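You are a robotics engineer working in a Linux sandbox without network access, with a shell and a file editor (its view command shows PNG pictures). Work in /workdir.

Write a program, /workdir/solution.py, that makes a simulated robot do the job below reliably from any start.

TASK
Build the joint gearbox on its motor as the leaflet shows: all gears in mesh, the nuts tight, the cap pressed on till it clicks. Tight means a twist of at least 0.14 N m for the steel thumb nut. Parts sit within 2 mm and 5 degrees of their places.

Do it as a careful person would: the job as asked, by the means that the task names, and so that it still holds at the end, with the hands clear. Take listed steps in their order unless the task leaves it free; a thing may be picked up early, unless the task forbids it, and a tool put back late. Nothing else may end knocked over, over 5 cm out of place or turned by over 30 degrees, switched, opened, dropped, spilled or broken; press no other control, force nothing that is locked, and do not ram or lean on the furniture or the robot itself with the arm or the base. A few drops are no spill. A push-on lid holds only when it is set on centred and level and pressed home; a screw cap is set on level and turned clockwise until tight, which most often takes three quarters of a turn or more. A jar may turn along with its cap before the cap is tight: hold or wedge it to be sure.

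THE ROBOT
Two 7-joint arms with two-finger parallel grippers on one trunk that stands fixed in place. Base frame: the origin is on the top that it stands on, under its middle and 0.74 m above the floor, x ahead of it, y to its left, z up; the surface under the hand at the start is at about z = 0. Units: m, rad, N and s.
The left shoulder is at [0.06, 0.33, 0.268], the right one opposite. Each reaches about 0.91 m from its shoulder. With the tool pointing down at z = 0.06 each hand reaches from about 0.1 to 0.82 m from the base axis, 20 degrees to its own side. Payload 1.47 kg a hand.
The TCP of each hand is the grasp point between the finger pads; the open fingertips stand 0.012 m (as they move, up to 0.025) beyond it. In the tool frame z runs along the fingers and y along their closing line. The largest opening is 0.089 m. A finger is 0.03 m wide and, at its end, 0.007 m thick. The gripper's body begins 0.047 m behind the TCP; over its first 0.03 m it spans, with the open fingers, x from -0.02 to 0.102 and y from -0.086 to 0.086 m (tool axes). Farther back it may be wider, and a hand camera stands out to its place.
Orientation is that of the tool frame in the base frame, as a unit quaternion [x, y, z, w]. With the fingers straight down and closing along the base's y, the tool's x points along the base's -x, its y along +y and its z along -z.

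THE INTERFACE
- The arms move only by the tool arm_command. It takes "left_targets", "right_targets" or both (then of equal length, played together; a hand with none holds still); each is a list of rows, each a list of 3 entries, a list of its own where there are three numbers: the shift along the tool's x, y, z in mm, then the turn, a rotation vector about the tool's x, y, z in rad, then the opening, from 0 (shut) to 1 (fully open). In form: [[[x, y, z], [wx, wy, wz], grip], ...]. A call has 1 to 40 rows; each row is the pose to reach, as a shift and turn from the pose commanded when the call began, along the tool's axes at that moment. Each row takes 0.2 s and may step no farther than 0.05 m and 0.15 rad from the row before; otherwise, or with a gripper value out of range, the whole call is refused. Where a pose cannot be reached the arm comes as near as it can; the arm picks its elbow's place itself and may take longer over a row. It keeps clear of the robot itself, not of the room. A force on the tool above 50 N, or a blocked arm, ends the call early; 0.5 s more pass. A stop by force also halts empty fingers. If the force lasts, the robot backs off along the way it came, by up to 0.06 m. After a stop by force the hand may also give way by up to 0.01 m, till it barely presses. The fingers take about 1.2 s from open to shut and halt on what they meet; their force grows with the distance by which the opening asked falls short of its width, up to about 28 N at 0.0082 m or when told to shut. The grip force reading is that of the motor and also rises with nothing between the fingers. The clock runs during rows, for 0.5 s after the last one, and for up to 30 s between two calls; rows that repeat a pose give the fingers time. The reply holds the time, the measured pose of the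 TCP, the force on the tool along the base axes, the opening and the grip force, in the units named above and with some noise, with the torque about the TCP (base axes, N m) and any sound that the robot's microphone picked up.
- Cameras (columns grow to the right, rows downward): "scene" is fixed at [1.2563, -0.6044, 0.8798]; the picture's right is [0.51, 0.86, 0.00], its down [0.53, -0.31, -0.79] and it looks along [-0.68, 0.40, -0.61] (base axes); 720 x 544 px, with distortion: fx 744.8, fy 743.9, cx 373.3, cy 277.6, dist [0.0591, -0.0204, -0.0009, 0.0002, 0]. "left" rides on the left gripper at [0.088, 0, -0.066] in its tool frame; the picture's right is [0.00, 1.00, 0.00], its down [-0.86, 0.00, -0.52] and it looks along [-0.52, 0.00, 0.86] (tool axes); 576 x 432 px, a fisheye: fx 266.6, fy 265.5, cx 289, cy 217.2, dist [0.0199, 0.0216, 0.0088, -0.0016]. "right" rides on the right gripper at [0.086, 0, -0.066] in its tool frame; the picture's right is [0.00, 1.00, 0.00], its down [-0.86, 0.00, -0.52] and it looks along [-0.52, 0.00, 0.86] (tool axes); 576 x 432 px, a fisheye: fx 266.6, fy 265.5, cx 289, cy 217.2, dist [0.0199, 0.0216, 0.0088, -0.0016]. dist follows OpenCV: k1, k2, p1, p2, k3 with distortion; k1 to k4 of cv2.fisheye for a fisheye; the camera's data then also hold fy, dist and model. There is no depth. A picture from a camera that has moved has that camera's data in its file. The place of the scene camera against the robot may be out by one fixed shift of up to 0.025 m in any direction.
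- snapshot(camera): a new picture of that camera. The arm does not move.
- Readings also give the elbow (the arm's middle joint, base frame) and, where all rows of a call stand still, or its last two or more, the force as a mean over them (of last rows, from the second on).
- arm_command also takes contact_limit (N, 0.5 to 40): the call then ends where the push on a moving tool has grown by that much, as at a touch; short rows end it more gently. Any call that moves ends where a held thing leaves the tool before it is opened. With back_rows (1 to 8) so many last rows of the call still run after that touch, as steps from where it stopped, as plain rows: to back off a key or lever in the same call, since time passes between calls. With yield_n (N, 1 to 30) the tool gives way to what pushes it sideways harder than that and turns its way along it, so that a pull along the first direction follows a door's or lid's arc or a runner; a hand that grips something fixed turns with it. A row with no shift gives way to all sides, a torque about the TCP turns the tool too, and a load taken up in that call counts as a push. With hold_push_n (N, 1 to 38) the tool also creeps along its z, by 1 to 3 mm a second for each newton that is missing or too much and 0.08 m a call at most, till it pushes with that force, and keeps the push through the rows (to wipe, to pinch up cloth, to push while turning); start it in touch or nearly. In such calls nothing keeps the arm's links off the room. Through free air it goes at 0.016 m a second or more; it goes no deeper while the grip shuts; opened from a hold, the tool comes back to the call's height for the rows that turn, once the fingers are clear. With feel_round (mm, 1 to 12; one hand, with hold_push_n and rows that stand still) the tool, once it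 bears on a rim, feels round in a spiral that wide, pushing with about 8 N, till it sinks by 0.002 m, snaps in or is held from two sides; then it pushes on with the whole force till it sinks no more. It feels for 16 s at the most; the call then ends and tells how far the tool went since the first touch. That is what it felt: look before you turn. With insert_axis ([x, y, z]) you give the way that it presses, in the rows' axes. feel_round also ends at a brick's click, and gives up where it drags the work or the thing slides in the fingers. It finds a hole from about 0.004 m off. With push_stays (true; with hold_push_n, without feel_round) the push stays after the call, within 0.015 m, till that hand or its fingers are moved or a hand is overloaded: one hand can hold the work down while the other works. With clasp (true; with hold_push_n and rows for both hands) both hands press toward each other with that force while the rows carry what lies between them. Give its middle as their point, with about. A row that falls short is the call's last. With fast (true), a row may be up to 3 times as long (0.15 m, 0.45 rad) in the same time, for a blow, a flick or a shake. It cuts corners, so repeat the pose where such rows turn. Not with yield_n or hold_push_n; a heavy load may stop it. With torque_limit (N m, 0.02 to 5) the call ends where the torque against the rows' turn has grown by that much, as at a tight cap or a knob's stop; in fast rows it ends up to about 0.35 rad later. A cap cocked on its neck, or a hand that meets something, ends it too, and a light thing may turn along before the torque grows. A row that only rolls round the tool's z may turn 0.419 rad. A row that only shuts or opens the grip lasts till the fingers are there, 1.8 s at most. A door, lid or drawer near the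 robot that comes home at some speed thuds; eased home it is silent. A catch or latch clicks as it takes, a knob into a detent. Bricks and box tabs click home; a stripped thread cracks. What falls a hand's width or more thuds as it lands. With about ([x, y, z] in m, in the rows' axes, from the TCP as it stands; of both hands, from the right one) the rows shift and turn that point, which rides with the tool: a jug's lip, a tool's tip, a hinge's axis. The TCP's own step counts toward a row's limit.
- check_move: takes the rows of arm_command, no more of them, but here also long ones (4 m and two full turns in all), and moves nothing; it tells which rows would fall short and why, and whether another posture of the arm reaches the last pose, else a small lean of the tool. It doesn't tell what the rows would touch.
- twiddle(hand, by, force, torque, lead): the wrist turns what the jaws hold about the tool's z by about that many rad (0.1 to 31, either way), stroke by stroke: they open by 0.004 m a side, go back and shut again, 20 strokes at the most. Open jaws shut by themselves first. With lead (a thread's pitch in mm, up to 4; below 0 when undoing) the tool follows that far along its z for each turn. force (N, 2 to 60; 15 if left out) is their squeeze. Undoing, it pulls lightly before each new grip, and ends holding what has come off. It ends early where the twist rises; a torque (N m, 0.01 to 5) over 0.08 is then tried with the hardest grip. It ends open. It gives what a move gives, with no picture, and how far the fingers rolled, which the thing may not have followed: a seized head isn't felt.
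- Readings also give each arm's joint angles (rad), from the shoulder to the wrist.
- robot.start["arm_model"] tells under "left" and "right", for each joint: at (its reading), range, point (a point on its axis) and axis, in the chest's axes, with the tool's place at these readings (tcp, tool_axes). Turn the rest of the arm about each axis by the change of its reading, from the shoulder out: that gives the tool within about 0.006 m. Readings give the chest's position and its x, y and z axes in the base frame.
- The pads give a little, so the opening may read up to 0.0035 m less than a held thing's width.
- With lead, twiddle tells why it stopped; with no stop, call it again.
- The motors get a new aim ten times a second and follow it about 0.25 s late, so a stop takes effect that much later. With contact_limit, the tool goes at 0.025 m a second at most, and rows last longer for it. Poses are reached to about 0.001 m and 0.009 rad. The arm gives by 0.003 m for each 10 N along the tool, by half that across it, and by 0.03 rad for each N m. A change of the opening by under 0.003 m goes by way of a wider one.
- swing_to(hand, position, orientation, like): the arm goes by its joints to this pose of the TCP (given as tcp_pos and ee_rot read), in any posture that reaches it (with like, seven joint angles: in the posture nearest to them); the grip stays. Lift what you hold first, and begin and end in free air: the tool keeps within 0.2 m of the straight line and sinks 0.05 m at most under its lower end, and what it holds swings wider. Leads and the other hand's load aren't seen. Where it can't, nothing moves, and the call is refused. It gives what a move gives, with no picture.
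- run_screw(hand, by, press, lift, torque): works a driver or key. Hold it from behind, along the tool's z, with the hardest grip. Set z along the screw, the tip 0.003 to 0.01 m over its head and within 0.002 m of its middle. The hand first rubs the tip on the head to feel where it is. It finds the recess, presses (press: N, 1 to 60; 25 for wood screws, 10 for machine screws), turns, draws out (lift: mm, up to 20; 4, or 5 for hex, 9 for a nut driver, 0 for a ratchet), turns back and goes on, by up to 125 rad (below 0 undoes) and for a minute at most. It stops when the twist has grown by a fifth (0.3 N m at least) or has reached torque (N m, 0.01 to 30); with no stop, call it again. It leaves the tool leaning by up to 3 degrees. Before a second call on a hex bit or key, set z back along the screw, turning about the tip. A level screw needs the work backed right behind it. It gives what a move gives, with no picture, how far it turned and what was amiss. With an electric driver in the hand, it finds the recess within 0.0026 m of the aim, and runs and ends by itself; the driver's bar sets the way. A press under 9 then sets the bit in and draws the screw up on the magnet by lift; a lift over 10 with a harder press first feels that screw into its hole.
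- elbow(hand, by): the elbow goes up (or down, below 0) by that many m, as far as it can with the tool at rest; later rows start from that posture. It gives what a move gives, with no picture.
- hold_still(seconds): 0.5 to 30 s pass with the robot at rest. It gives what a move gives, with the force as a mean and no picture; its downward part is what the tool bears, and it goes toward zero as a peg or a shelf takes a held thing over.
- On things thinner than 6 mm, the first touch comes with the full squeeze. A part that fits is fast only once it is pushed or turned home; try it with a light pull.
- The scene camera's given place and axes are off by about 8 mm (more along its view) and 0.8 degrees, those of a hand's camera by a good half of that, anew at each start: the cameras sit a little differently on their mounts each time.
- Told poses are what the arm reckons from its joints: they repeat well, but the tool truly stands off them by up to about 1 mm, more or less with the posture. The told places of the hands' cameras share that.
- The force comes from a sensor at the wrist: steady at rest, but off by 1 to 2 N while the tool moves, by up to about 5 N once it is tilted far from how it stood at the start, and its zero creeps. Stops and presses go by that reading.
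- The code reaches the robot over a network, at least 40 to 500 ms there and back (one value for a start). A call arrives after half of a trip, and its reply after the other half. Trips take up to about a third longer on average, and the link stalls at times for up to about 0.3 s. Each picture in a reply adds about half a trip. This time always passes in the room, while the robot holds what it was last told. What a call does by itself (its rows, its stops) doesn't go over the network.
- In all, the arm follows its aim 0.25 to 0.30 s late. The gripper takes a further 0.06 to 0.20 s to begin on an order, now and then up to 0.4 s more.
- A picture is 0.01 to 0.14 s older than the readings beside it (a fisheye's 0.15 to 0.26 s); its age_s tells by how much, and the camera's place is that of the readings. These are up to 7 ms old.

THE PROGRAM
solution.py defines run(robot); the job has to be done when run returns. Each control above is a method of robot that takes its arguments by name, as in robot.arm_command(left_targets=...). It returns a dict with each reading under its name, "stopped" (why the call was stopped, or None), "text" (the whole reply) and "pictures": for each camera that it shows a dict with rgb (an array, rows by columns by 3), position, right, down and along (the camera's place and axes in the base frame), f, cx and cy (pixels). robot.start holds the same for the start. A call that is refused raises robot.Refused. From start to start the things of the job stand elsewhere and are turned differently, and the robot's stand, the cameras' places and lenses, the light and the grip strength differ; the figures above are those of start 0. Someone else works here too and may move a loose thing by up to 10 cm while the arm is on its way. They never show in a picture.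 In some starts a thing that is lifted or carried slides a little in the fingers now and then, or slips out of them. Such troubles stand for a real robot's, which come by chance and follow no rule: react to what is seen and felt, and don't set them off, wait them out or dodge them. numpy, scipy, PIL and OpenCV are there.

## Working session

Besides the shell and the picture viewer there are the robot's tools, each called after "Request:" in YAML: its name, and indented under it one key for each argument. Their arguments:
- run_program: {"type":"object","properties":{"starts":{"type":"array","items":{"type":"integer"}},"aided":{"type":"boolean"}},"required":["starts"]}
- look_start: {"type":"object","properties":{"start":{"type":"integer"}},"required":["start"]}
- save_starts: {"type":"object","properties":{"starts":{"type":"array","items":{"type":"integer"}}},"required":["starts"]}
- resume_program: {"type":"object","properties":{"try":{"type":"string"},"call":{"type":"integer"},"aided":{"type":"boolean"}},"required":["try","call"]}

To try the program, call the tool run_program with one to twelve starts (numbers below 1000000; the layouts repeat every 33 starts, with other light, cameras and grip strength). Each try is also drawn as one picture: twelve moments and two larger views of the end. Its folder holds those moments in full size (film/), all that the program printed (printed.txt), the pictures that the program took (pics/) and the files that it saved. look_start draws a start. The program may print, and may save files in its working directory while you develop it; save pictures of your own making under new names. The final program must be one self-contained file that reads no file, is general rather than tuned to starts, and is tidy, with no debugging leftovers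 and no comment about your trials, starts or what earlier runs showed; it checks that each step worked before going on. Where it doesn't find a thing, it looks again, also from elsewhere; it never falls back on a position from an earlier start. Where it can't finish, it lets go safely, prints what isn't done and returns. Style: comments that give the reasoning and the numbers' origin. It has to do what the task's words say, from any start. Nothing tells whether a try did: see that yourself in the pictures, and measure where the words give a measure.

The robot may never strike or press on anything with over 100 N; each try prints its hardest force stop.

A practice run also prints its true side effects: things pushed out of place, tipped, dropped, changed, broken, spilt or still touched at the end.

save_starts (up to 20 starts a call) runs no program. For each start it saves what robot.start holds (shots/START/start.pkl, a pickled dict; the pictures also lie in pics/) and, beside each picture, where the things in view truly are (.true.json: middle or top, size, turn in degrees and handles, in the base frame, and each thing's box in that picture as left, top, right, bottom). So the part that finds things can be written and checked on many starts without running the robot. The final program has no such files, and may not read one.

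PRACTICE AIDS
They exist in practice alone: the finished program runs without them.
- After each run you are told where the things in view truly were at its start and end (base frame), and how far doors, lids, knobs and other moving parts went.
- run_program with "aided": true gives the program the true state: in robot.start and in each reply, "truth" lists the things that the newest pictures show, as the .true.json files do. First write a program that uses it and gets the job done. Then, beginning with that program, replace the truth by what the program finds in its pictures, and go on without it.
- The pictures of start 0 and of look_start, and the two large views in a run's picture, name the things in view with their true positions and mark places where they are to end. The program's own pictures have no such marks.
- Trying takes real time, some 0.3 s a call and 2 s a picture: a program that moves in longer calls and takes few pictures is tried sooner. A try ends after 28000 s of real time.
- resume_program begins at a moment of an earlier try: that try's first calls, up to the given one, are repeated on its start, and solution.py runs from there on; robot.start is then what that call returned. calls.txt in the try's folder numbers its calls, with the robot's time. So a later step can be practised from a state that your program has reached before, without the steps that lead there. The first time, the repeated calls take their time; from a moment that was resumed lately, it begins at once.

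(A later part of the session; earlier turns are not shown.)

```bash
cd /workdir; cat src/10_head* src/20_camera* src/30_arm*
```

```text
"""Builds the joint gearbox on its motor in the leaflet's order: ring gear, three planets, sun,
carrier plate, three thumb nuts, shaft cap.

The hand cameras are calibrated on the motor itself. Each part is then found, measured from close
by, picked up, measured again in the fingers and lowered into place by feel. Free moves are planned
in joint space against a sphere model of the arms, since the robot does not keep clear of the room.
Units are m, rad and N; places are in the base frame, whose z = 0 is the table top.
"""
import itertools
from collections import namedtuple
from contextlib import suppress
from dataclasses import dataclass, replace

import cv2
import numpy as np
from scipy import ndimage
from scipy.optimize import differential_evolution, least_squares
from scipy.sparse.csgraph import dijkstra
from scipy.spatial.transform import Rotation

MM = 0.001
UP = np.array([0.0, 0.0, 1.0])
SIDES = ("left", "right")
LUMA = np.float32([0.3, 0.59, 0.11])      # the mix of red, green and blue that is sharp in a picture

# ---- The motor and the leaflet, measured in calibrated close-up pictures and by touch ----
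STUD_CIRCLE = 33.75 * MM                # gears of module 2.5: 2.5 * (12 + 15) / 2
RIM_OUTER, RIM_INNER = 66.2 * MM, 61.65 * MM
RIM_TOP, TRAY_FLOOR = 56.1 * MM, 52.0 * MM
PIN_RADIUS, SHOULDER = 5.0 * MM, 76.0 * MM          # the plain part of a stud, for the planet
THREAD_RADIUS, STUD_TOP = 3.0 * MM, 92.8 * MM
SHAFT_RADIUS, SHAFT_TOP = 4.0 * MM, 94.0 * MM
PLATE_HALF, PLATE_TOP = 70.0 * MM, 10.0 * MM        # the motor's square foot
LEAFLET_WIDTH, LEAFLET_RUN, LEAFLET_HEIGHT = 0.42, 0.175, 0.265     # a sheet that leans back
BENCH_DEPTH, BENCH_WIDTH = 0.9, 1.24                # the motor stands in the middle of its bench
THIRD = 2 * np.pi / 3

# ---- The gripper, from its description and from touching the table at several openings ----
FULL_OPENING = 0.0888
FINGER_HALF_WIDTH, FINGER_THICKNESS = 15 * MM, 7 * MM
TIP_OPENINGS = np.array([0, 8.1, 21.9, 35.9, 52.9, 88.8]) * MM
TIP_LENGTHS = np.array([24.6, 25.2, 25.4, 24.9, 22.8, 12.5]) * MM   # fingertips beyond the TCP


@dataclass(frozen=True)
class Kind:
    """A kind of part, measured like the motor. Heights count from the part's foot."""
    name: str
    radius: float
    height: float
    repeats: int        # how often its shape repeats in one turn; 0 if it is round
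    width: float        # between the pads that hold it
    tips: float         # how high the fingertips hold it
    home: float         # the height of its foot in the finished gearbox

    @property
    def period(self):
        return 2 * np.pi / max(self.repeats, 1)

    @property
    def bases(self):
        return (BLOCK.height, 0.0) if self is CARRIER else (0.0,)

    def underside(self, rise):
        """How far it reaches below its middle, if its axis has that much of an upward component."""
        drums = DRUMS.get(self, [(self.radius, 0, self.height)])
        return np.max([radius * np.sqrt(np.maximum(1 - rise ** 2, 0)) + (self.height / 2 - z) * rise
                       for radius, *ends in drums for z in ends], 0)


# Each part is held as deep as the fingers can follow it home: gears by the hub, just over the teeth;
# the ring by its wall, clear of the tray's rim; the carrier between one arm's end and the fork of
# the other two, clear of the ring; a nut by its head; the cap between the nuts.
RING = Kind("ring gear", 61 * MM, 17 * MM, 42, 11.6 * MM, 6 * MM, TRAY_FLOOR)
PLANET = Kind("planet gear", 20.8 * MM, 23 * MM, 15, 18.6 * MM, 13.5 * MM, TRAY_FLOOR)
SUN = Kind("sun gear", 17 * MM, 23 * MM, 12, 17.8 * MM, 13.5 * MM, TRAY_FLOOR)
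CARRIER = Kind("carrier plate", 46 * MM, 6 * MM, 3, 64.7 * MM, -4.5 * MM, SHOULDER)
NUT = Kind("thumb nut", 10.5 * MM, 13 * MM, 0, 21 * MM, 2 * MM, SHOULDER + CARRIER.height)
CAP = Kind("shaft cap", 9 * MM, 22 * MM, 0, 17.8 * MM, 10 * MM, SHOULDER + CARRIER.height)
BLOCK = Kind("wooden block", 16 * MM, 14 * MM, 0, 0, 0, 0)      # the carrier is laid out on it
COUNTS = {RING: 1, PLANET: 3, SUN: 1, CARRIER: 1, NUT: 3, CAP: 1}      # in the leaflet's order
TEETH = 12 * MM             # the height of a planet's or the sun's teeth; the hub is above them
CARRIER_ARM = 44.5 * MM     # from its middle to the end of an arm
RING_BORE = 50.5 * MM       # the radius at the tips of the ring's teeth
# The parts that can topple, as drums (radius, from, to) with the widest first, and their bores' radii.
DRUMS = {kind: np.array(drums) * MM for kind, drums in {
    PLANET: [(20.3, 0, 12), (9.3, 12, 23)], SUN: [(16.5, 0, 12), (8.9, 12, 23)],
    NUT: [(10.3, 5, 13), (6.2, 0, 5)], CAP: [(8.9, 0, 22)]}.items()}
BORES = {PLANET: 5.2 * MM, SUN: 4.2 * MM, NUT: 3.1 * MM, CAP: 4.2 * MM}


@dataclass(eq=False)
class Part:
    kind: Kind
    place: np.ndarray       # the middle of its foot
    angle: float = 0.0      # toward a tooth, a gap of the ring or an arm of the carrier
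    tilt: tuple = (0.0, 0.0)    # then about x and y, as a rotation vector
    trust: float = 0.0      # how clearly and from how near it was seen
    examined: bool = False  # seen from several sides, so that its height and tilt are known

    @classmethod
    def at(cls, kind, place, axes):
        hinge = np.cross(UP, axes[:, 2])
        tilt = unit(hinge + [1e-9, 0, 0]) * np.arctan2(np.linalg.norm(hinge), axes[2, 2])
        return cls(kind, place, bearing(turn(-tilt) @ axes[:, 0]), tuple(tilt[:2]))

    @classmethod
    def posed(cls, kind, pose):
        return cls(kind, pose[:3], pose[3], tuple(pose[4:]))

    @property
    def pose(self):
        return np.r_[self.place, self.angle, self.tilt]

    @property
    def axes(self):
        return turn([*self.tilt, 0]) @ turn(UP * self.angle)

    @property
    def middle(self):
        return self.place + self.axes[:, 2] * self.kind.height / 2

    @property
    def slope(self):
        return np.linalg.norm(self.tilt)

    @property
    def lowest(self):
        return self.middle[2] - self.kind.underside(np.cos(self.slope))

    @property
    def standing(self):
        """Whether it stands as it was laid out: upright on the table, or the carrier on its block."""
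        return self.slope < 0.12 and np.abs(np.subtract(self.kind.bases, self.place[2])).min() < 0.003


@dataclass
class Motor:
    middle: np.ndarray      # on the table
    square: float = 0.0     # the turn of its square foot
    stud: float = 0.0       # toward its first stud

    def seat(self, stud, z):
        """The place at height z on that stud, or on the shaft if `stud` is None."""
        return self.middle + UP * z + (0 if stud is None else STUD_CIRCLE * heading(self.stud + stud * THIRD))


class Trouble(Exception):
    """A step did not work out; the text says what was seen or felt."""


class NoWay(Trouble):
    """No way was found for a move, or the robot would not make it."""


class Lost(Trouble):
    """A part was looked for all over the bench, in vain."""


class Slip(Trouble):
    """A part left the fingers, about where `part` has it."""

    def __init__(self, part):
        super().__init__(f"the {part.kind.name} slipped out of the fingers")
        self.part = part


# ======================================= Geometry helpers =======================================

def unit(v):
    return v / np.maximum(np.linalg.norm(v, axis=-1, keepdims=True), 1e-12)


def heading(angle):
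    """The level unit vector(s) at this angle from the x axis."""
    angle = np.asarray(angle, float)
    return np.stack([np.cos(angle), np.sin(angle), np.zeros_like(angle)], -1)


def bearing(v):
    return np.arctan2(v[..., 1], v[..., 0])


def wrap(angle, period=2 * np.pi):
    return (angle + period / 2) % period - period / 2


def turn(rotvec):
    return Rotation.from_rotvec(rotvec).as_matrix()


def rotvec(matrix):
    return Rotation.from_matrix(matrix).as_rotvec()


def at_height(p, z):
    return np.array([p[0], p[1], z])


def apart(a, b):
    """The level distance between places."""
    return np.linalg.norm(np.asarray(a)[..., :2] - np.asarray(b)[..., :2], axis=-1)


def pointing_down(yaw, lean=0.0):
    """Tool axes with the camera looking toward `yaw`; a lean swings the fingertips that way too."""
    return turn(np.multiply.outer(yaw, UP)) @ np.diag([-1.0, 1.0, -1.0]) @ turn([0.0, -lean, 0.0])


def yaw_of(axes):
    """The inverse of `pointing_down`, read from the closing line, which stays level."""
    return bearing(axes[..., 1]) - np.pi / 2


def tip_length(opening):
    return float(np.interp(opening, TIP_OPENINGS, TIP_LENGTHS))


# ============================================= Pictures =============================================

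class View:
    """A picture with its camera: turns places into pixels and pixels into rays."""

    def __init__(self, picture):
        self.rgb = picture["rgb"]
        self.place = np.array(picture["position"], float)
        self.axes = turn(rotvec(np.c_[picture["right"], picture["down"], picture["along"]]))
        self.focal = np.array([picture["f"], picture.get("fy", picture["f"])])
        self.centre = np.array([picture["cx"], picture["cy"]])
        self.fisheye = picture.get("model") == "fisheye"
        k = np.array(picture.get("dist", np.zeros(5)), float)
        self.lens = np.r_[(k if self.fisheye else k[[0, 1, 4]])[::-1], 1.0]     # p1, p2: under 1 px
        self.told_axes, self.tcp = self.axes, None
        self.hand = self.posture = self.opening = None      # how it was taken, to take it again
        self.grid = np.dstack(np.meshgrid(*map(np.arange, self.rgb.shape[1::-1]))).astype(np.float32)
        off_axis = np.linalg.norm((self.grid - self.centre) / self.focal, axis=-1)
        self.known = off_axis < 1.08        # a fisheye's corners are black beyond that
        self.maps = None

    def mount(self, mount):
        """Puts a hand camera where `mount` has it: its offset from the TCP, then its small turn."""
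        self.place = self.tcp + self.told_axes @ mount[:3]
        self.axes = self.told_axes @ turn(mount[3:])

    def pixels(self, points):
        local = (points - self.place) @ self.axes
        across = np.hypot(local[..., 0], local[..., 1]) + 1e-12
        slope = np.minimum(np.arctan2(across, local[..., 2]), 1.4 if self.fisheye else 0.85)
        slope = slope if self.fisheye else np.tan(slope)
        scale = slope * np.polyval(self.lens, slope ** 2) / across
        return local[..., :2] * scale[..., None] * self.focal + self.centre

    def rays(self, pixels):
        flat = (pixels - self.centre) / self.focal
        slope = bent = np.linalg.norm(flat, axis=-1, keepdims=True) + 1e-12
        for _ in range(8):
            slope = bent / np.polyval(self.lens, slope ** 2)
        slope = slope if self.fisheye else np.arctan(slope)
        return np.concatenate([flat / bent * np.sin(slope), np.cos(slope)], -1) @ self.axes.T

    def on_level(self, pixels, z):
        """Where the pixels' rays come down to height z; far away for those that never do."""
        rays = self.rays(pixels)
        return self.place + rays * ((self.place[2] - z) / np.maximum(-rays[..., 2:], 1e-3))

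    def sample(self, image, points):
        """The float image's values at the places; NaN outside the picture."""
        pixels = self.pixels(points)
        count = pixels.size // 2
        table = np.resize(pixels.astype(np.float32), (count // 1024 + 1, 1024, 2))  # remap limits a side
        values = cv2.remap(image, table, None, cv2.INTER_LINEAR, borderValue=(np.nan,) * 4)
        return values.reshape(-1, *image.shape[2:])[:count].reshape(pixels.shape[:-1] + image.shape[2:])

    def cover(self, corners):
        """The pixels that a convex solid covers. Its edges are walked, as a fisheye bends them."""
        shares = np.linspace(0, 1, 7)[:, None, None, None]
        pixels = self.pixels(corners + shares * (corners[:, None] - corners)).reshape(-1, 2)
        mask = np.zeros(self.known.shape, np.uint8)
        return cv2.fillConvexPoly(mask, cv2.convexHull(pixels.round().astype(np.int32)), 1) > 0

    def covered(self, solids):
        return np.any([self.cover(corners) for corners in solids], 0)

    def hide_spheres(self, centres, radii):
        """Marks what lies behind these spheres as unknown. Every fourth pixel is fine enough."""
        offsets = centres - self.place
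        distances = np.linalg.norm(offsets, axis=1)
        limits = np.sqrt(np.maximum(distances ** 2 - radii ** 2, 0))
        hidden = (self.rays(self.grid[2::4, 2::4]) @ offsets.T > limits).any(-1).astype(np.uint8)
        self.known &= cv2.resize(hidden, self.known.shape[::-1], interpolation=cv2.INTER_NEAREST) == 0

    def read_colours(self):
        """Makes maps from 0 to 1 of each kind's colour, NaN where the view is blocked.

        All colours are log ratios taken against the table's in the same picture, so that light and
        colour cast drop out. Against it (green over red, blue over green, brightness) the parts
        measure: ring (+.32, +.50), carrier (-1.3, -.20), sun (-.43, -.86), planet (-.24, -.10),
        anything grey (-.20, 0), cap (-.08, 0, -1.0)."""
        logs = np.log(cv2.GaussianBlur(self.rgb.astype(np.float32), (0, 0), 0.7) + 8)
        colour = np.dstack([logs[..., 1] - logs[..., 0], logs[..., 2] - logs[..., 1], logs @ LUMA])
        lit = colour[self.known & (colour[..., 2] > np.log(45))][::7]
        lit = lit[np.abs(lit[:, 1] - np.median(lit[:, 1])) < 0.15]
        table = np.percentile(lit[:, 0], 90)            # the table is the greenest large surface
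        for _ in range(6):
            table = np.median(lit[np.abs(lit[:, 0] - table) < 0.06, 0])
        table = np.median(lit[np.abs(lit[:, 0] - table) < 0.06], 0)
        # Sheen and shadows vary over the table, so each pixel is compared with the table around it.
        plain = self.known & (np.abs(colour - table) < (0.1, 0.12, 0.9)).all(-1)
        blur = [cv2.GaussianBlur(image[::4, ::4].astype(np.float32), (0, 0), 9)
                for image in (colour * plain[..., None], plain)]
        around = (blur[0] + 0.01 * table) / (blur[1][..., None] + 0.01)
        green, blue, bright = np.moveaxis(colour - cv2.resize(around, self.known.shape[::-1]), -1, 0)

        def ramp(value, start, end):
            return np.clip((value - start) / (end - start), 0, 1)

        red, gold, not_green = ramp(green, -0.55, -0.95), ramp(blue, -0.2, -0.6), ramp(green, -0.03, -0.17)
        maps = {RING: ramp(blue, 0.1, 0.4), CARRIER: red, SUN: gold * (1 - red),
                PLANET: ramp(green + blue, -0.05, -0.35) * (1 - np.maximum(red, gold)),
                NUT: not_green * (1 - np.maximum(red, gold)) * ramp(bright, -1.1, -0.7),
                CAP: ramp(bright, -0.3, -0.9) * ramp(np.abs(blue), 0.3, 0.15) * ramp(green, -0.6, -0.4),
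                "green": green, "blue": blue, "bright": bright, "dark": -bright}
        maps["thing"] = np.maximum(not_green, maps[RING])
        self.maps = {key: np.where(self.known, image, np.nan).astype(np.float32) for key, image in maps.items()}
        return self


# ================================== The arms and the room round them ==================================

# The left arm as capsules (link, end, end, radius), seen from its shoulder with all joints at zero;
# the right arm is its mirror image. Sizes were matched to the arms' outlines in scene pictures.
ARM_CAPSULES = [
    (0, (0, 0, -.268), (0, 0, -.268), .068), (0, (0, 0, -.22), (0, 0, -.10), .050),
    (1, (0, 0, -.06), (0, .01, 0), .050),
    (2, (0, -.075, 0), (0, -.07, .08), .048), (2, (0, -.04, .12), (0, 0, .15), .047),
    (3, (0, 0, .20), (.0525, -.025, .293), .045), (3, (.0525, .02, .293), (.0525, .02, .293), .045),
    (4, (.0525, .075, .293), (-.025, .07, .37), .046), (4, (-.025, .035, .40), (-.025, 0, .43), .045),
    (5, (-.025, 0, .48), (-.025, .055, .58), .042), (5, (-.025, .055, .635), (-.025, .055, .635), .040),
    (6, (-.025, -.005, .635), (-.101, 0, .635), .043), (6, (-.101, 0, .68), (-.101, 0, .72), .040)]
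# The hand in tool axes: flange, body, motor box, camera stalk, camera, knuckles.
HAND_CAPSULES = [
    ((0, 0, -.15), (0, 0, -.12), .040), ((0, -.02, -.085), (0, .02, -.085), .036),
    ((-.042, 0, -.105), (-.042, 0, -.085), .024), ((.05, 0, -.105), (.07, 0, -.087), .012),
    ((.088, 0, -.07), (.088, 0, -.07), .022), ((0, -.045, -.06), (0, .045, -.06), .020)]
# The pole between the arms, in the base frame: foot, bracket, tube, head.
POLE_CAPSULES = [
    ((0, 0, 0), (0, 0, .035), .048), ((-.06, 0, .10), (.035, 0, .10), .028),
    ((0, 0, .10), (-.19, 0, .80), .022), ((-.17, -.05, .85), (-.17, .05, .85), .070)]


def spheres_along(a, b, radius):
    """Rows of (x, y, z, radius) that fill a capsule."""
    count = 1 + int(np.ceil(np.linalg.norm(np.subtract(b, a)) / radius))
    return np.c_[np.linspace(a, b, count), np.full(count, radius)]


def finger_spheres(opening):
    """Both fingers in tool axes: small spheres round the blades, larger ones for their links."""
    half, tip, r = opening / 2, tip_length(opening), FINGER_THICKNESS / 2
    edge = FINGER_HALF_WIDTH - r
    rows = [(x, half + r, tip - back, r) for x in (-edge, 0, edge) for back in (r, 0.012)]
    rows += [(x, half + 0.007, tip - back, 0.008) for x in (-0.008, 0.008) for back in (0.026, 0.041)]
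    rows += [(0, half + 0.016, tip - 0.052, 0.016), (0, half / 2 + 0.042, tip - 0.072, 0.019)]
    rows = np.array(rows)
    return np.r_[rows, rows * [1, -1, 1, 1]]


def finger_boxes(opening):
    """Corners (tool axes) of boxes round what a hand's camera sees of it: blades, their thick
    roots, the links and the body. Matched to its pictures."""
    half, tip = opening / 2, tip_length(opening)
    boxes = [((-.016, .016), (half - .0008, half + .0075), (tip - .05, tip + .001)),
             ((-.016, .016), (half, half + .013), (tip - .05, tip - .012)),
             ((-.016, .017), (half - .002, half + .023), (tip - .09, tip - .031)),
             ((-.016, .017), (half, .075), (-.07, tip - .046)), ((-.02, .03), (0, .075), (-.08, -.036))]
    corners = [np.array(list(itertools.product(*box))) for box in boxes]
    return corners + [box * [1, -1, 1] for box in corners]


class Arm:
    """Kinematics and shape of one arm. The methods take many postures at once, one to a row."""

    def __init__(self, side, start):
        model, chest = start["arm_model"][side], np.array(start["chest position"])
        points, axes = np.array(model["point"]) + chest, unit(np.array(model["axis"]))
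        tcp, tool = np.array(model["tcp"]) + chest, np.array(model["tool_axes"]).T
        for j in reversed(range(7)):        # undo each joint's reading: this gives the zero posture
            back = turn(-model["at"][j] * axes[j])
            points[j + 1:] = (points[j + 1:] - points[j]) @ back.T + points[j]
            axes[j + 1:] = axes[j + 1:] @ back.T
            tcp, tool = back @ (tcp - points[j]) + points[j], back @ tool
        self.points, self.axes, self.zero_tcp, self.zero_tool = points, axes, tcp, turn(rotvec(tool))
        self.shoulder, self.limits = points[0], np.array(model["range"])
        mirror = [1, 1 if side == "left" else -1, 1, 1]
        self.body = [(link, spheres_along(a, b, r) * mirror + np.r_[self.shoulder, 0])
                     for link, a, b, r in ARM_CAPSULES]
        self.hand = np.vstack([spheres_along(*capsule) for capsule in HAND_CAPSULES])

    def root_distance(self, points):
        """From each point to what the arm fills however it folds away: the foot of its column, the
        column and the disc that its shoulder sweeps (see ARM_CAPSULES)."""
        radial, z = apart(points, self.shoulder), points[..., 2] - self.shoulder[2]
        return np.min([np.hypot(radial, z + 0.268) - 0.07, outside(radial, z) - 0.05,
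                       outside(radial - 0.075, np.abs(z - 0.04) - 0.04) - 0.048], 0)

    def links(self, q):
        """How each of the eight links is turned and shifted from the zero posture."""
        turns, shifts = [np.tile(np.eye(3), (len(q), 1, 1))], [np.zeros((len(q), 3))]
        for j, (point, axis) in enumerate(zip(self.points, self.axes)):
            joint = turn(q[:, j:j + 1] * axis)
            shifts.append(shifts[-1] + np.einsum("nij,nj->ni", turns[-1], point - joint @ point))
            turns.append(turns[-1] @ joint)
        return turns, shifts

    def tool(self, q):
        turns, shifts = self.links(np.atleast_2d(q))
        return turns[7] @ self.zero_tcp + shifts[7], turns[7] @ self.zero_tool

    def spheres(self, q, opening, load=None):
        """Centres, radii and link numbers of the arm's spheres; 8 marks fingers and `load`."""
        turns, shifts = self.links(np.atleast_2d(q))
        ends = finger_spheres(opening) if load is None else np.r_[finger_spheres(opening), load]
        groups = self.body + [(link, np.c_[s[:, :3] @ self.zero_tool.T + self.zero_tcp, s[:, 3]])
                              for link, s in ((7, self.hand), (8, ends))]
        centres = [s[:, :3] @ turns[min(link, 7)].transpose(0, 2, 1) + shifts[min(link, 7)][:, None]
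                   for link, s in groups]
        return (np.concatenate(centres, 1), np.concatenate([s[:, 3] for _, s in groups]),
                np.concatenate([np.full(len(s), link) for link, s in groups]))

    def guess(self, places, swivel):
        """Elbow-up postures that face the places, to start `solve` from."""
        q = np.tile([0.0, 0.4, 0.0, 1.9, 0.0, 0.9, 0.0], (len(places), 1))
        q[:, 0] = bearing(places - self.shoulder) * self.axes[0, 2] - 0.8 * swivel
        q[:, 2] = swivel
        return q

    def folded(self):
        """Postures with the hand high and near the shoulder, all round its front half."""
        spans = [(0.19, 0.46), (0.28, 0.34), (0.28, 0.44), (0.42, 0.34), (0.42, 0.44)]
        angles, radii, heights, swivels = np.array([
            (angle, *span, swivel) for angle in np.radians(np.arange(-120, 121, 15))
            for span in spans for swivel in (0.0, 0.7, -0.7)]).T
        places = at_height(self.shoulder, 0) + heading(angles) * radii[:, None] + np.outer(heights, UP)
        q, good = self.solve(places, pointing_down(angles + np.pi), self.guess(places, swivels))
        return q[good]

    def solve(self, places, axes, seed):
        """Postures for the tool poses, and which are valid. Joint 3 stays as in the seed: that
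        fixes the elbow, the arm's one spare freedom."""
        q, free = np.array(seed, float), [0, 1, 3, 4, 5, 6]
        for _ in range(30):
            turns, shifts = self.links(q)
            tcp, tool = turns[7] @ self.zero_tcp + shifts[7], turns[7] @ self.zero_tool
            roll = np.einsum("nji,njk->nik", tool, axes)       # joint 7 alone takes up the roll
            q[:, 6] += self.axes[6, 2] * np.arctan2(roll[:, 1, 0] - roll[:, 0, 1], roll[:, 0, 0] + roll[:, 1, 1])
            miss = np.c_[places - tcp, 0.3 * np.cross(tool[:, :, 2], axes[:, :, 2])]
            if np.abs(miss).max() < 2e-5:
                break
            spin = np.stack([turns[j] @ self.axes[j] for j in free], -1)
            lever = np.stack([tcp - turns[j] @ self.points[j] - shifts[j] for j in free], -1)
            jacobian = np.concatenate([np.cross(spin, lever, axis=1), 0.3 * spin], 1)
            across = jacobian.transpose(0, 2, 1)
            step = np.linalg.solve(across @ jacobian + 2e-4 * np.eye(6), across @ miss[..., None])[..., 0]
            q[:, free] += step / np.maximum(1, np.abs(step).max(1, keepdims=True) / 0.5)
        q[:, 0::2] = wrap(q[:, 0::2])
        inside = ((q > self.limits[:, 0] + 0.12) & (q < self.limits[:, 1] - 0.12)).all(1)
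        bent = q[:, 3] > 0.60       # the elbow is straight at 0.40; near there it can't follow a line
        return q, (np.abs(miss).max(1) < 5e-4) & inside & bent


class Room:
    """What the arms must stay clear of."""

    def __init__(self):
        self.motor = None       # a Motor
        self.leaflet = None     # (middle of its lower edge, level direction in which it leans)
        self.wall = None        # (level direction toward it, its distance from the origin)
        self.doubt = 0.0        # how far these three may be off
        self.parts = []         # what lies loose on the table

    def distance(self, points):
        """From each point to the nearest of wall, leaflet, motor and pole."""
        z = points[..., 2]
        foot, back = self.leaflet
        along, behind = (points - foot) @ np.cross(UP, back), (points - foot) @ back
        face = (z * LEAFLET_RUN - behind * LEAFLET_HEIGHT) / np.hypot(LEAFLET_RUN, LEAFLET_HEIGHT)
        profile = np.max([face, z - LEAFLET_HEIGHT, -behind, behind - LEAFLET_RUN - 0.02], 0)
        square = np.abs((points - self.motor.middle) @ turn(UP * self.motor.square))[..., :2].max(-1)
        radial = apart(points, self.motor.middle)
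        gaps = [self.wall[1] - points @ self.wall[0],
                outside(profile, np.abs(along) - LEAFLET_WIDTH / 2),
                outside(square - PLATE_HALF, z - PLATE_TOP),
                outside(radial - RIM_OUTER, z - TRAY_FLOOR - RING.height),
                outside(radial - CARRIER.radius, z - NUT.home - NUT.height)]
        pole = [capsule_distance(points, *capsule) for capsule in POLE_CAPSULES]
        return np.minimum(np.min(gaps, 0) - self.doubt, np.min(pole, 0))

    def solids(self):
        """Corners of convex hulls round the motor's foot, its body and the leaflet, a little large."""
        foot, back = self.leaflet
        plate = (PLATE_HALF + 0.003) * np.sqrt(2) * heading(self.motor.square + np.pi / 4 + np.arange(4) * np.pi / 2)
        drum = (RIM_OUTER + 0.003) * heading(np.arange(12) * np.pi / 6)
        profile = [(-0.008, 0), (LEAFLET_RUN, LEAFLET_HEIGHT + 0.012), (LEAFLET_RUN + 0.05, 0)]
        sheet = [foot + run * back + z * UP + side * (LEAFLET_WIDTH / 2 + 0.008) * np.cross(UP, back)
                 for run, z in profile for side in (-1, 1)]
        return [self.motor.middle + np.r_[plate, plate + UP * PLATE_TOP],
                self.motor.middle + np.r_[drum, drum + UP * SHOULDER, drum * 0.7 + UP * 0.1], np.array(sheet)]

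    def part_distance(self, points, but=None):
        """From each point to the nearest loose part, each taken as a drum."""
        gaps = [outside(apart(points, part.middle) - part.kind.radius,
                        points[..., 2] - part.middle[2] - part.kind.height / 2)
                for part in self.parts if part is not but]
        return np.min(gaps + [np.ones(points.shape[:-1])], 0)


def outside(a, b):
    """Distance to a solid bounded in two crossed directions, from the distances beyond each bound."""
    return np.hypot(np.maximum(a, 0), np.maximum(b, 0)) + np.minimum(np.maximum(a, b), 0)


def capsule_distance(points, a, b, radius):
    offset, span = points - a, np.subtract(b, a)
    share = np.clip(offset @ span / (span @ span), 0, 1)
    return np.linalg.norm(offset - share[..., None] * span, axis=-1) - radius


def sphere_distance(points, centres, radii):
    """From each point to the nearest of these spheres."""
    squares = ((points ** 2).sum(-1)[..., None] + (centres ** 2).sum(-1)[..., None, :]
               - 2 * points @ np.swapaxes(centres, -1, -2))
    return (np.sqrt(np.maximum(squares, 0)) - radii).min(-1)
```

```bash
cd /workdir; cat src/40_hand*
```

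```text
# ============================================== Moving ==============================================

# Clearances for the arm's links, the hand and the fingers: on the way, and when working on a part.
TRAVEL_MARGINS, WORK_MARGINS = (0.02, 0.02, 0.02), (0.015, 0.006, 0.002)
JOINT_WEIGHTS = np.array([1.0, 1.0, 0.8, 0.8, 0.4, 0.4, 0.15])      # roughly what each joint sweeps
ROW_TURN = 0.14                                                     # just under a row's limit
SWIVELS = (0.0, 0.6, -0.6, 1.2, -1.2)                               # values to try for joint 3


Reach = namedtuple("Reach", "hand cost index place axes posture")     # the posture is above the place
Hold = namedtuple("Hold", "kind place axes")                          # a part's pose in tool axes


class Hand:
    """One arm with its gripper and camera."""

    def __init__(self, robot, side, room):
        self.robot, self.side, self.room, self.arm = robot, side, room, Arm(side, robot.start)
        self.other = None
        self.read(robot.start)
        self.aim, self.jaws = (self.place, self.axes), self.width   # what was last commanded
        self.held = None        # a Hold
        self.motor = None       # the motor as this arm's own reckoning has it
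        self.sounds = ""
        self.dead_ends = []     # postures to which no way was found from here
        self.folded = self.arm.folded()
        view = View(robot.start["pictures"][side])
        self.mount = self.told_mount = np.r_[(view.place - self.place) @ view.axes, np.zeros(3)]

    # ---- Readings ----

    def read(self, reply):
        self.place = np.array(reply[self.side + "_tcp_pos"])
        self.axes = Rotation.from_quat(reply[self.side + "_ee_rot"]).as_matrix()
        self.q = np.array(reply[self.side + "_joint angles"])
        self.width = reply[self.side + "_grip_width"]

    def call(self, control, **arguments):
        try:
            reply = control(**arguments)
        except self.robot.Refused as refusal:
            raise NoWay(f"the robot refused a move: {refusal}") from refusal
        self.read(reply)
        self.sounds += str(reply.get("heard", ""))
        if self.held and ("left the tool" in (reply["stopped"] or "") or self.width < RING.width / 2):
            part, self.held, self.aim = self.holding(), None, (self.place, self.axes)
            raise Slip(part)
        return reply

    def hold(self, part):
        self.held = Hold(part.kind, (part.place - self.place) @ self.axes, self.axes.T @ part.axes)

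    def holding(self):
        return Part.at(self.held.kind, self.place + self.axes @ self.held.place, self.axes @ self.held.axes)

    def shape(self, q=None, opening=None):
        """The spheres of the arm and of what it holds."""
        load = None
        if self.held is not None:
            kind, size = self.held.kind, max(self.held.kind.height / 2, 0.012)
            centres = max(kind.radius - size, 0) * heading(np.arange(8) * np.pi / 4) + UP * kind.height / 2
            load = np.c_[self.held.place + centres @ self.held.axes.T, [size] * 8]
        return self.arm.spheres(self.q if q is None else q, opening or max(self.width, self.jaws), load)

    def view(self, picture, own=True):
        """A picture of this hand's camera (or of the scene's), with the robot masked out of it."""
        view = View(picture)
        centres, radii, links = (np.concatenate([a[0] if a.ndim > 1 else a for a in pair])
                                 for pair in zip(self.shape(), self.other.shape()))
        keep = np.ones(len(radii), bool)
        if own:
            view.tcp, view.hand, view.posture, view.opening = self.place, self, self.q, self.jaws
            view.mount(self.mount)
            keep[:len(self.shape()[1])] = self.shape()[2] < 6
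            view.known &= ~view.covered(self.place + corners @ self.axes.T for corners in finger_boxes(self.width))
        pole = np.vstack([spheres_along(*capsule) for capsule in POLE_CAPSULES])
        view.hide_spheres(np.r_[centres[keep], pole[:, :3]], np.r_[radii[keep] + 0.008, pole[:, 3] + 0.004])
        return view.read_colours()

    def look(self):
        """A fisheye's picture is up to 0.26 s old, so the arm rests before it."""
        self.call(self.robot.hold_still, seconds=0.5)
        return self.view(self.robot.snapshot(camera=self.side)["pictures"][self.side])

    # ---- Straight moves ----

    def line(self, place, axes, step, rest=0):
        """Tool poses along a line from the commanded one, and `rest` more at its end."""
        shift, spin = place - self.aim[0], rotvec(self.aim[1].T @ axes)
        count = np.ceil(max(1, np.linalg.norm(shift) / step, np.linalg.norm(spin) / ROW_TURN))
        count = int(min(count, 40 - rest))
        shares = np.minimum(np.arange(1, count + rest + 1) / count, 1)[:, None]
        return self.aim[0] + shares * shift, self.aim[1] @ turn(shares * spin)

    def rows(self, places, axes):
        shifts, spins = (places - self.aim[0]) @ self.aim[1] / MM, rotvec(self.aim[1].T @ axes)
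        grip = float(np.clip(self.jaws / FULL_OPENING, 0, 1))
        return {self.side + "_targets": [[shift, spin, grip] for shift, spin in zip(shifts.tolist(), spins.tolist())]}

    def play(self, places, axes, **options):
        """One call through these tool poses. Returns why it stopped early, or ""."""
        stopped = self.call(self.robot.arm_command, **self.rows(places, axes), **options)["stopped"] or ""
        # Stops, pushes and short rows move the commanded pose; the measured one then stands for it.
        arrived = not stopped and self.is_at(places[-1], axes[-1])
        self.aim = (places[-1], axes[-1]) if arrived else (self.place, self.axes)
        return stopped

    def move(self, place=None, axes=None, step=0.025, rest=0, **options):
        place = self.aim[0] if place is None else place
        axes = self.aim[1] if axes is None else axes
        return self.play(*self.line(place, axes, step, rest), **options)

    def is_at(self, place, axes):
        """Within what the arm is said to reach: about 1 mm and 0.009 rad."""
        return np.linalg.norm(self.place - place) < 1.6 * MM and np.linalg.norm(rotvec(self.axes.T @ axes)) < 0.014

    def go(self, place, axes=None, **options):
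        """Moves along a line and makes sure that the hand arrives, or all but."""
        axes = self.aim[1] if axes is None else axes
        for _ in range(3):
            stopped = self.move(place, axes, **options)
            if stopped or self.is_at(place, axes):
                break
        short = np.linalg.norm(self.place - place)
        if short > (0.0016 if stopped else 0.004):
            raise Trouble(f"the {self.side} hand stopped {short / MM:.0f} mm short")

    def lower(self, place, axes, gap, limit):
        """Comes straight down to a pose, by feel over the last `gap`. The joints stick a little, so
        what the hand misses by on the way down is taken off the aim. Returns how high it stopped."""
        self.go(place + UP * gap, axes)
        miss = (self.place - self.aim[0]) * [1, 1, 0]
        self.move(place - miss, self.aim[1] @ self.axes.T @ axes, step=0.002, contact_limit=limit)
        return self.place[2] - place[2]

    def wiggle(self, angle):
        """Turns the held part that far each way about its own axis and back, under a light push."""
        turns = angle * np.sin(np.linspace(0, 2 * np.pi, 25)[1:])
        self.call(self.robot.arm_command, hold_push_n=3, about=self.held.place.tolist(),
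                  **{self.side + "_targets": [[[0, 0, 0], [0, 0, float(t)], 0.0] for t in turns]})
        self.aim = (self.place, self.axes)

    def twiddle(self, **options):
        reply = self.call(self.robot.twiddle, hand=self.side, **options)
        self.aim, self.jaws = (self.place, self.axes), self.width
        return reply

    def can_go(self, place, axes):
        return "fall short" not in self.robot.check_move(**self.rows(*self.line(place, axes, 0.025)))["text"]

    def grip(self, opening):
        self.jaws = opening
        self.move(rest=1)

    # ---- Planned moves ----

    def slack(self, q, work=False, but=None, opening=None):
        """For each posture and sphere, the clearance beyond its margin. On the way the table counts
        as high as the tallest part, for any that nobody has seen; at work only the known ones do,
        `but` for the part or the motor that the fingers are meant to touch."""
        centres, radii, links = self.shape(q, opening)
        outer, inner = links >= 6, links <= 2
        gaps = self.room.distance(centres)
        if work:
            floor = np.where(links == 8, np.inf, centres[..., 2])
            gaps = np.min([gaps, floor, self.room.part_distance(centres, but)], 0)
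            if but is self.room.motor:
                gaps[:, links == 8] = np.inf
        else:
            gaps = np.minimum(gaps, centres[..., 2] - PLANET.height)
        gaps = np.minimum(gaps, self.other.arm.root_distance(centres))
        own = sphere_distance(centres[:, outer], centres[:, inner], radii[inner])
        gaps[:, outer] = np.minimum(gaps[:, outer], own)
        margins = np.array(WORK_MARGINS if work else TRAVEL_MARGINS)[np.clip(links - 6, 0, 2)]
        return (gaps - radii - margins)[:, links >= 2]

    def reach(self, places, axes, rise=0.0, but=None, extra=0.0, opening=None):
        """The best of several tool poses, or None. The hand must be free to come straight down to
        it from `rise` above. Costs: the caller's `extra`, a swung elbow, a long way, a tight spot
        and a wrist near its stop."""
        for swivels in (SWIVELS[:1], SWIVELS[1:]):
            index = np.tile(np.arange(len(places)), len(swivels))
            seed = self.arm.guess(places[index], np.repeat(swivels, len(places)))
            upper, good = self.arm.solve(places[index] + UP * rise, axes[index], seed)
            index, upper = index[good], upper[good]
            if not len(index):
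                continue
            lower, good = self.arm.solve(places[index], axes[index], upper)
            slack = np.minimum(self.slack(lower, True, but, opening), self.slack(upper, True, None, opening)).min(1)
            cost = (np.broadcast_to(extra, len(places))[index] + np.abs(upper[:, 2])
                    + 0.5 * np.linalg.norm((upper - self.q) * JOINT_WEIGHTS, axis=1)
                    + 40 * np.maximum(0.015 - slack, 0) + np.maximum(np.abs(upper[:, 6]) - 2.5, 0))
            for posture in self.dead_ends:
                cost[np.abs(upper - posture)[:, :6].max(1) < 0.2] = np.inf
            cost[~good | (slack < 0) | (np.abs(lower - upper).max(1) > 1.0)] = np.inf
            if np.isfinite(cost.min()):
                best = cost.argmin()
                return Reach(self, cost[best], index[best], places[index[best]], axes[index[best]], upper[best])
        return None

    def detours(self, ends):
        """Postures to pass through: the ends raised or with the elbow swung, and the folded ones."""
        found = [self.folded[self.folded[:, 2] == 0]]
        for q, far in (ends, ends[::-1]):
            place, axes = self.arm.tool(q)
            grid = np.array(list(itertools.product((0.0, 0.03, 0.07, 0.13, 0.22), (0.0, 0.5, 1.0))))
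            seed = np.tile(q, (len(grid), 1))
            seed[:, 0], seed[:, 2] = q[0] + 0.8 * grid[:, 1] * q[2], q[2] * (1 - grid[:, 1])
            raised, good = self.arm.solve(place + UP * grid[:, :1], np.repeat(axes, len(grid), 0), seed)
            found += [raised[good], np.c_[raised[good, :6], np.full(good.sum(), far[6])]]
        return np.unique(np.vstack(found).round(2), axis=0)

    def route(self, goal, mind_other):
        """A chain of postures from here to `goal`, with free straight joint moves between them."""
        theirs, their_radii, _ = self.other.shape()

        def slack(q):
            result = self.slack(q)
            if mind_other:
                centres, radii, links = self.shape(q)
                result = np.minimum(result, (sphere_distance(centres, theirs[0], their_radii) - radii - 0.02)[:, links >= 2])
            return result

        # Where an end is already tight, each sphere must only come no nearer than it is there.
        ends = np.array([self.q, goal])
        least = np.minimum(slack(ends).min(0) - 0.002, 0)
        if (slack(between(*ends)) >= least).all():
            return ends
        nodes = self.detours(ends)
        nodes = np.vstack([ends, nodes[(slack(nodes) >= least).all(1)]])
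        spans, free = np.linalg.norm((nodes[:, None] - nodes) * JOINT_WEIGHTS, axis=-1), set()
        for attempt in range(600):      # few long legs if possible; short ones are likelier to be free
            lengths, before = dijkstra(0.3 + spans ** (1 + attempt // 60), indices=1, return_predecessors=True)
            if np.isinf(lengths[0]):
                break
            chain = [0]
            while chain[-1] != 1:
                chain.append(before[chain[-1]])
            for a, b in zip(chain, chain[1:]):
                if (a, b) not in free and not (slack(between(nodes[a], nodes[b])) >= least).all():
                    spans[a, b] = spans[b, a] = np.inf
                    break
                free.add((a, b))
            else:
                return nodes[chain]
        raise NoWay(f"no free way was found for the {self.side} arm")

    def swing(self, q):
        (place,), (axes,) = self.arm.tool(q)
        reply = self.call(self.robot.swing_to, hand=self.side, position=place.tolist(),
                          orientation=Rotation.from_matrix(axes).as_quat().tolist(), like=q.tolist())
        self.aim = (place, axes) if self.is_at(place, axes) else (self.place, self.axes)
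        if reply["stopped"] or np.linalg.norm(self.place - place) > 0.01:
            raise Trouble(f"the {self.side} arm did not finish a swing: {reply['stopped']}")

    def follow(self, chain):
        """Swings along the chain in pieces short enough that the robot takes them as they are."""
        for a, b in zip(chain, chain[1:]):
            for q in np.linspace(a, b, 2 + int(np.abs(b - a)[:4].max() / 0.9))[1:]:
                self.swing(q)

    def glide(self, chain):
        """Follows the chain at 0.1 m/s, as a swing would fling a part that comes loose. Rows leave
        the elbow to the robot, so between calls it is put back if it has strayed."""
        postures = np.vstack([between(a, b) for a, b in zip(chain, chain[1:])])
        places, axes = self.arm.tool(postures)
        steps = np.max([np.linalg.norm(np.diff(places, axis=0), axis=1) / 0.02,
                        np.linalg.norm(rotvec(axes[:-1].transpose(0, 2, 1) @ axes[1:]), axis=1) / (0.9 * ROW_TURN),
                        np.abs(np.diff(postures[:, 2])) / 0.04], 0)
        progress = np.r_[0, np.cumsum(steps + 1e-6)]
        marks = np.linspace(0, progress[-1], 2 + int(progress[-1]))[1:]
        postures = np.transpose([np.interp(marks, progress, joint) for joint in postures.T])
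        for some in np.array_split(postures, 1 + len(postures) // 13):
            stopped = self.play(*self.arm.tool(some))
            if stopped:
                raise Trouble(f"the {self.side} arm was stopped on its way: {stopped}")
            note("glide", len(some), self.q - some[-1], "%.2f" % np.linalg.norm((self.q - some[-1]) * JOINT_WEIGHTS))
            if np.linalg.norm((self.q - some[-1]) * JOINT_WEIGHTS) > 0.25:
                self.swing(some[-1])

    def travel(self, goal):
        """Goes to a posture, after the other arm has made way if it must."""
        try:
            chain = self.route(goal, mind_other=False)
            swept = np.vstack([between(a, b)[::3] for a, b in zip(chain, chain[1:])] + [goal])
            centres, radii, links = self.shape(swept)
            keep = (links >= 3) & (radii > 0.015)
            self.other.make_way(centres[:, keep].reshape(-1, 3), np.tile(radii[keep], len(swept)))
            self.set_out(goal)
        except NoWay:
            self.dead_ends.append(goal)
            raise
        self.dead_ends, self.other.dead_ends = [], []

    def set_out(self, goal):
        """Where the robot refuses, it may want more free air round the hand than this plan does."""
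        go_along, chain = self.glide if self.held else self.follow, self.route(goal, mind_other=True)
        try:
            go_along(chain)
        except NoWay:
            self.move(at_height(self.place, np.clip(0.22, self.place[2], self.place[2] + 0.07)))
            go_along(self.route(goal, mind_other=True))

    def make_way(self, centres, radii):
        """Folds the arm away from these spheres. The robot steers an elbow off the other arm from
        about 0.1 m on, which would spoil the planned postures."""
        options = np.vstack([self.q, self.folded])
        options = options[np.r_[True, self.slack(self.folded).min(1) > 0]]
        mine, my_radii, links = self.shape(options)
        if (sphere_distance(mine[0], centres, radii) - my_radii)[links >= 3].min() > 0.1:
            return
        gaps = np.array([sphere_distance(one, centres, radii) for one in mine]) - my_radii
        gaps = np.stack([gaps[:, links == link].min(1) for link in range(3, 9)], 1)
        cost = 100 * (np.maximum(0.2 - gaps, 0) ** 2).sum(1) + np.linalg.norm((options - self.q) * JOINT_WEIGHTS, axis=1) / 10
        better = np.flatnonzero(cost < cost[0] - 0.2)
        least = min(self.slack(self.q).min(), 0) - 0.002
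        roundabout = [self.slack(between(self.q, options[i])[::3]).min() < least for i in better]
        for best in better[np.argsort(cost[better] + roundabout)[:8]]:
            with suppress(NoWay):
                return self.set_out(options[best])


def between(a, b):
    """Postures along a straight joint move, so close that no sphere jumps more than about 25 mm."""
    return np.linspace(a, b, 2 + int(np.linalg.norm((b - a) * JOINT_WEIGHTS) / 0.03))
```

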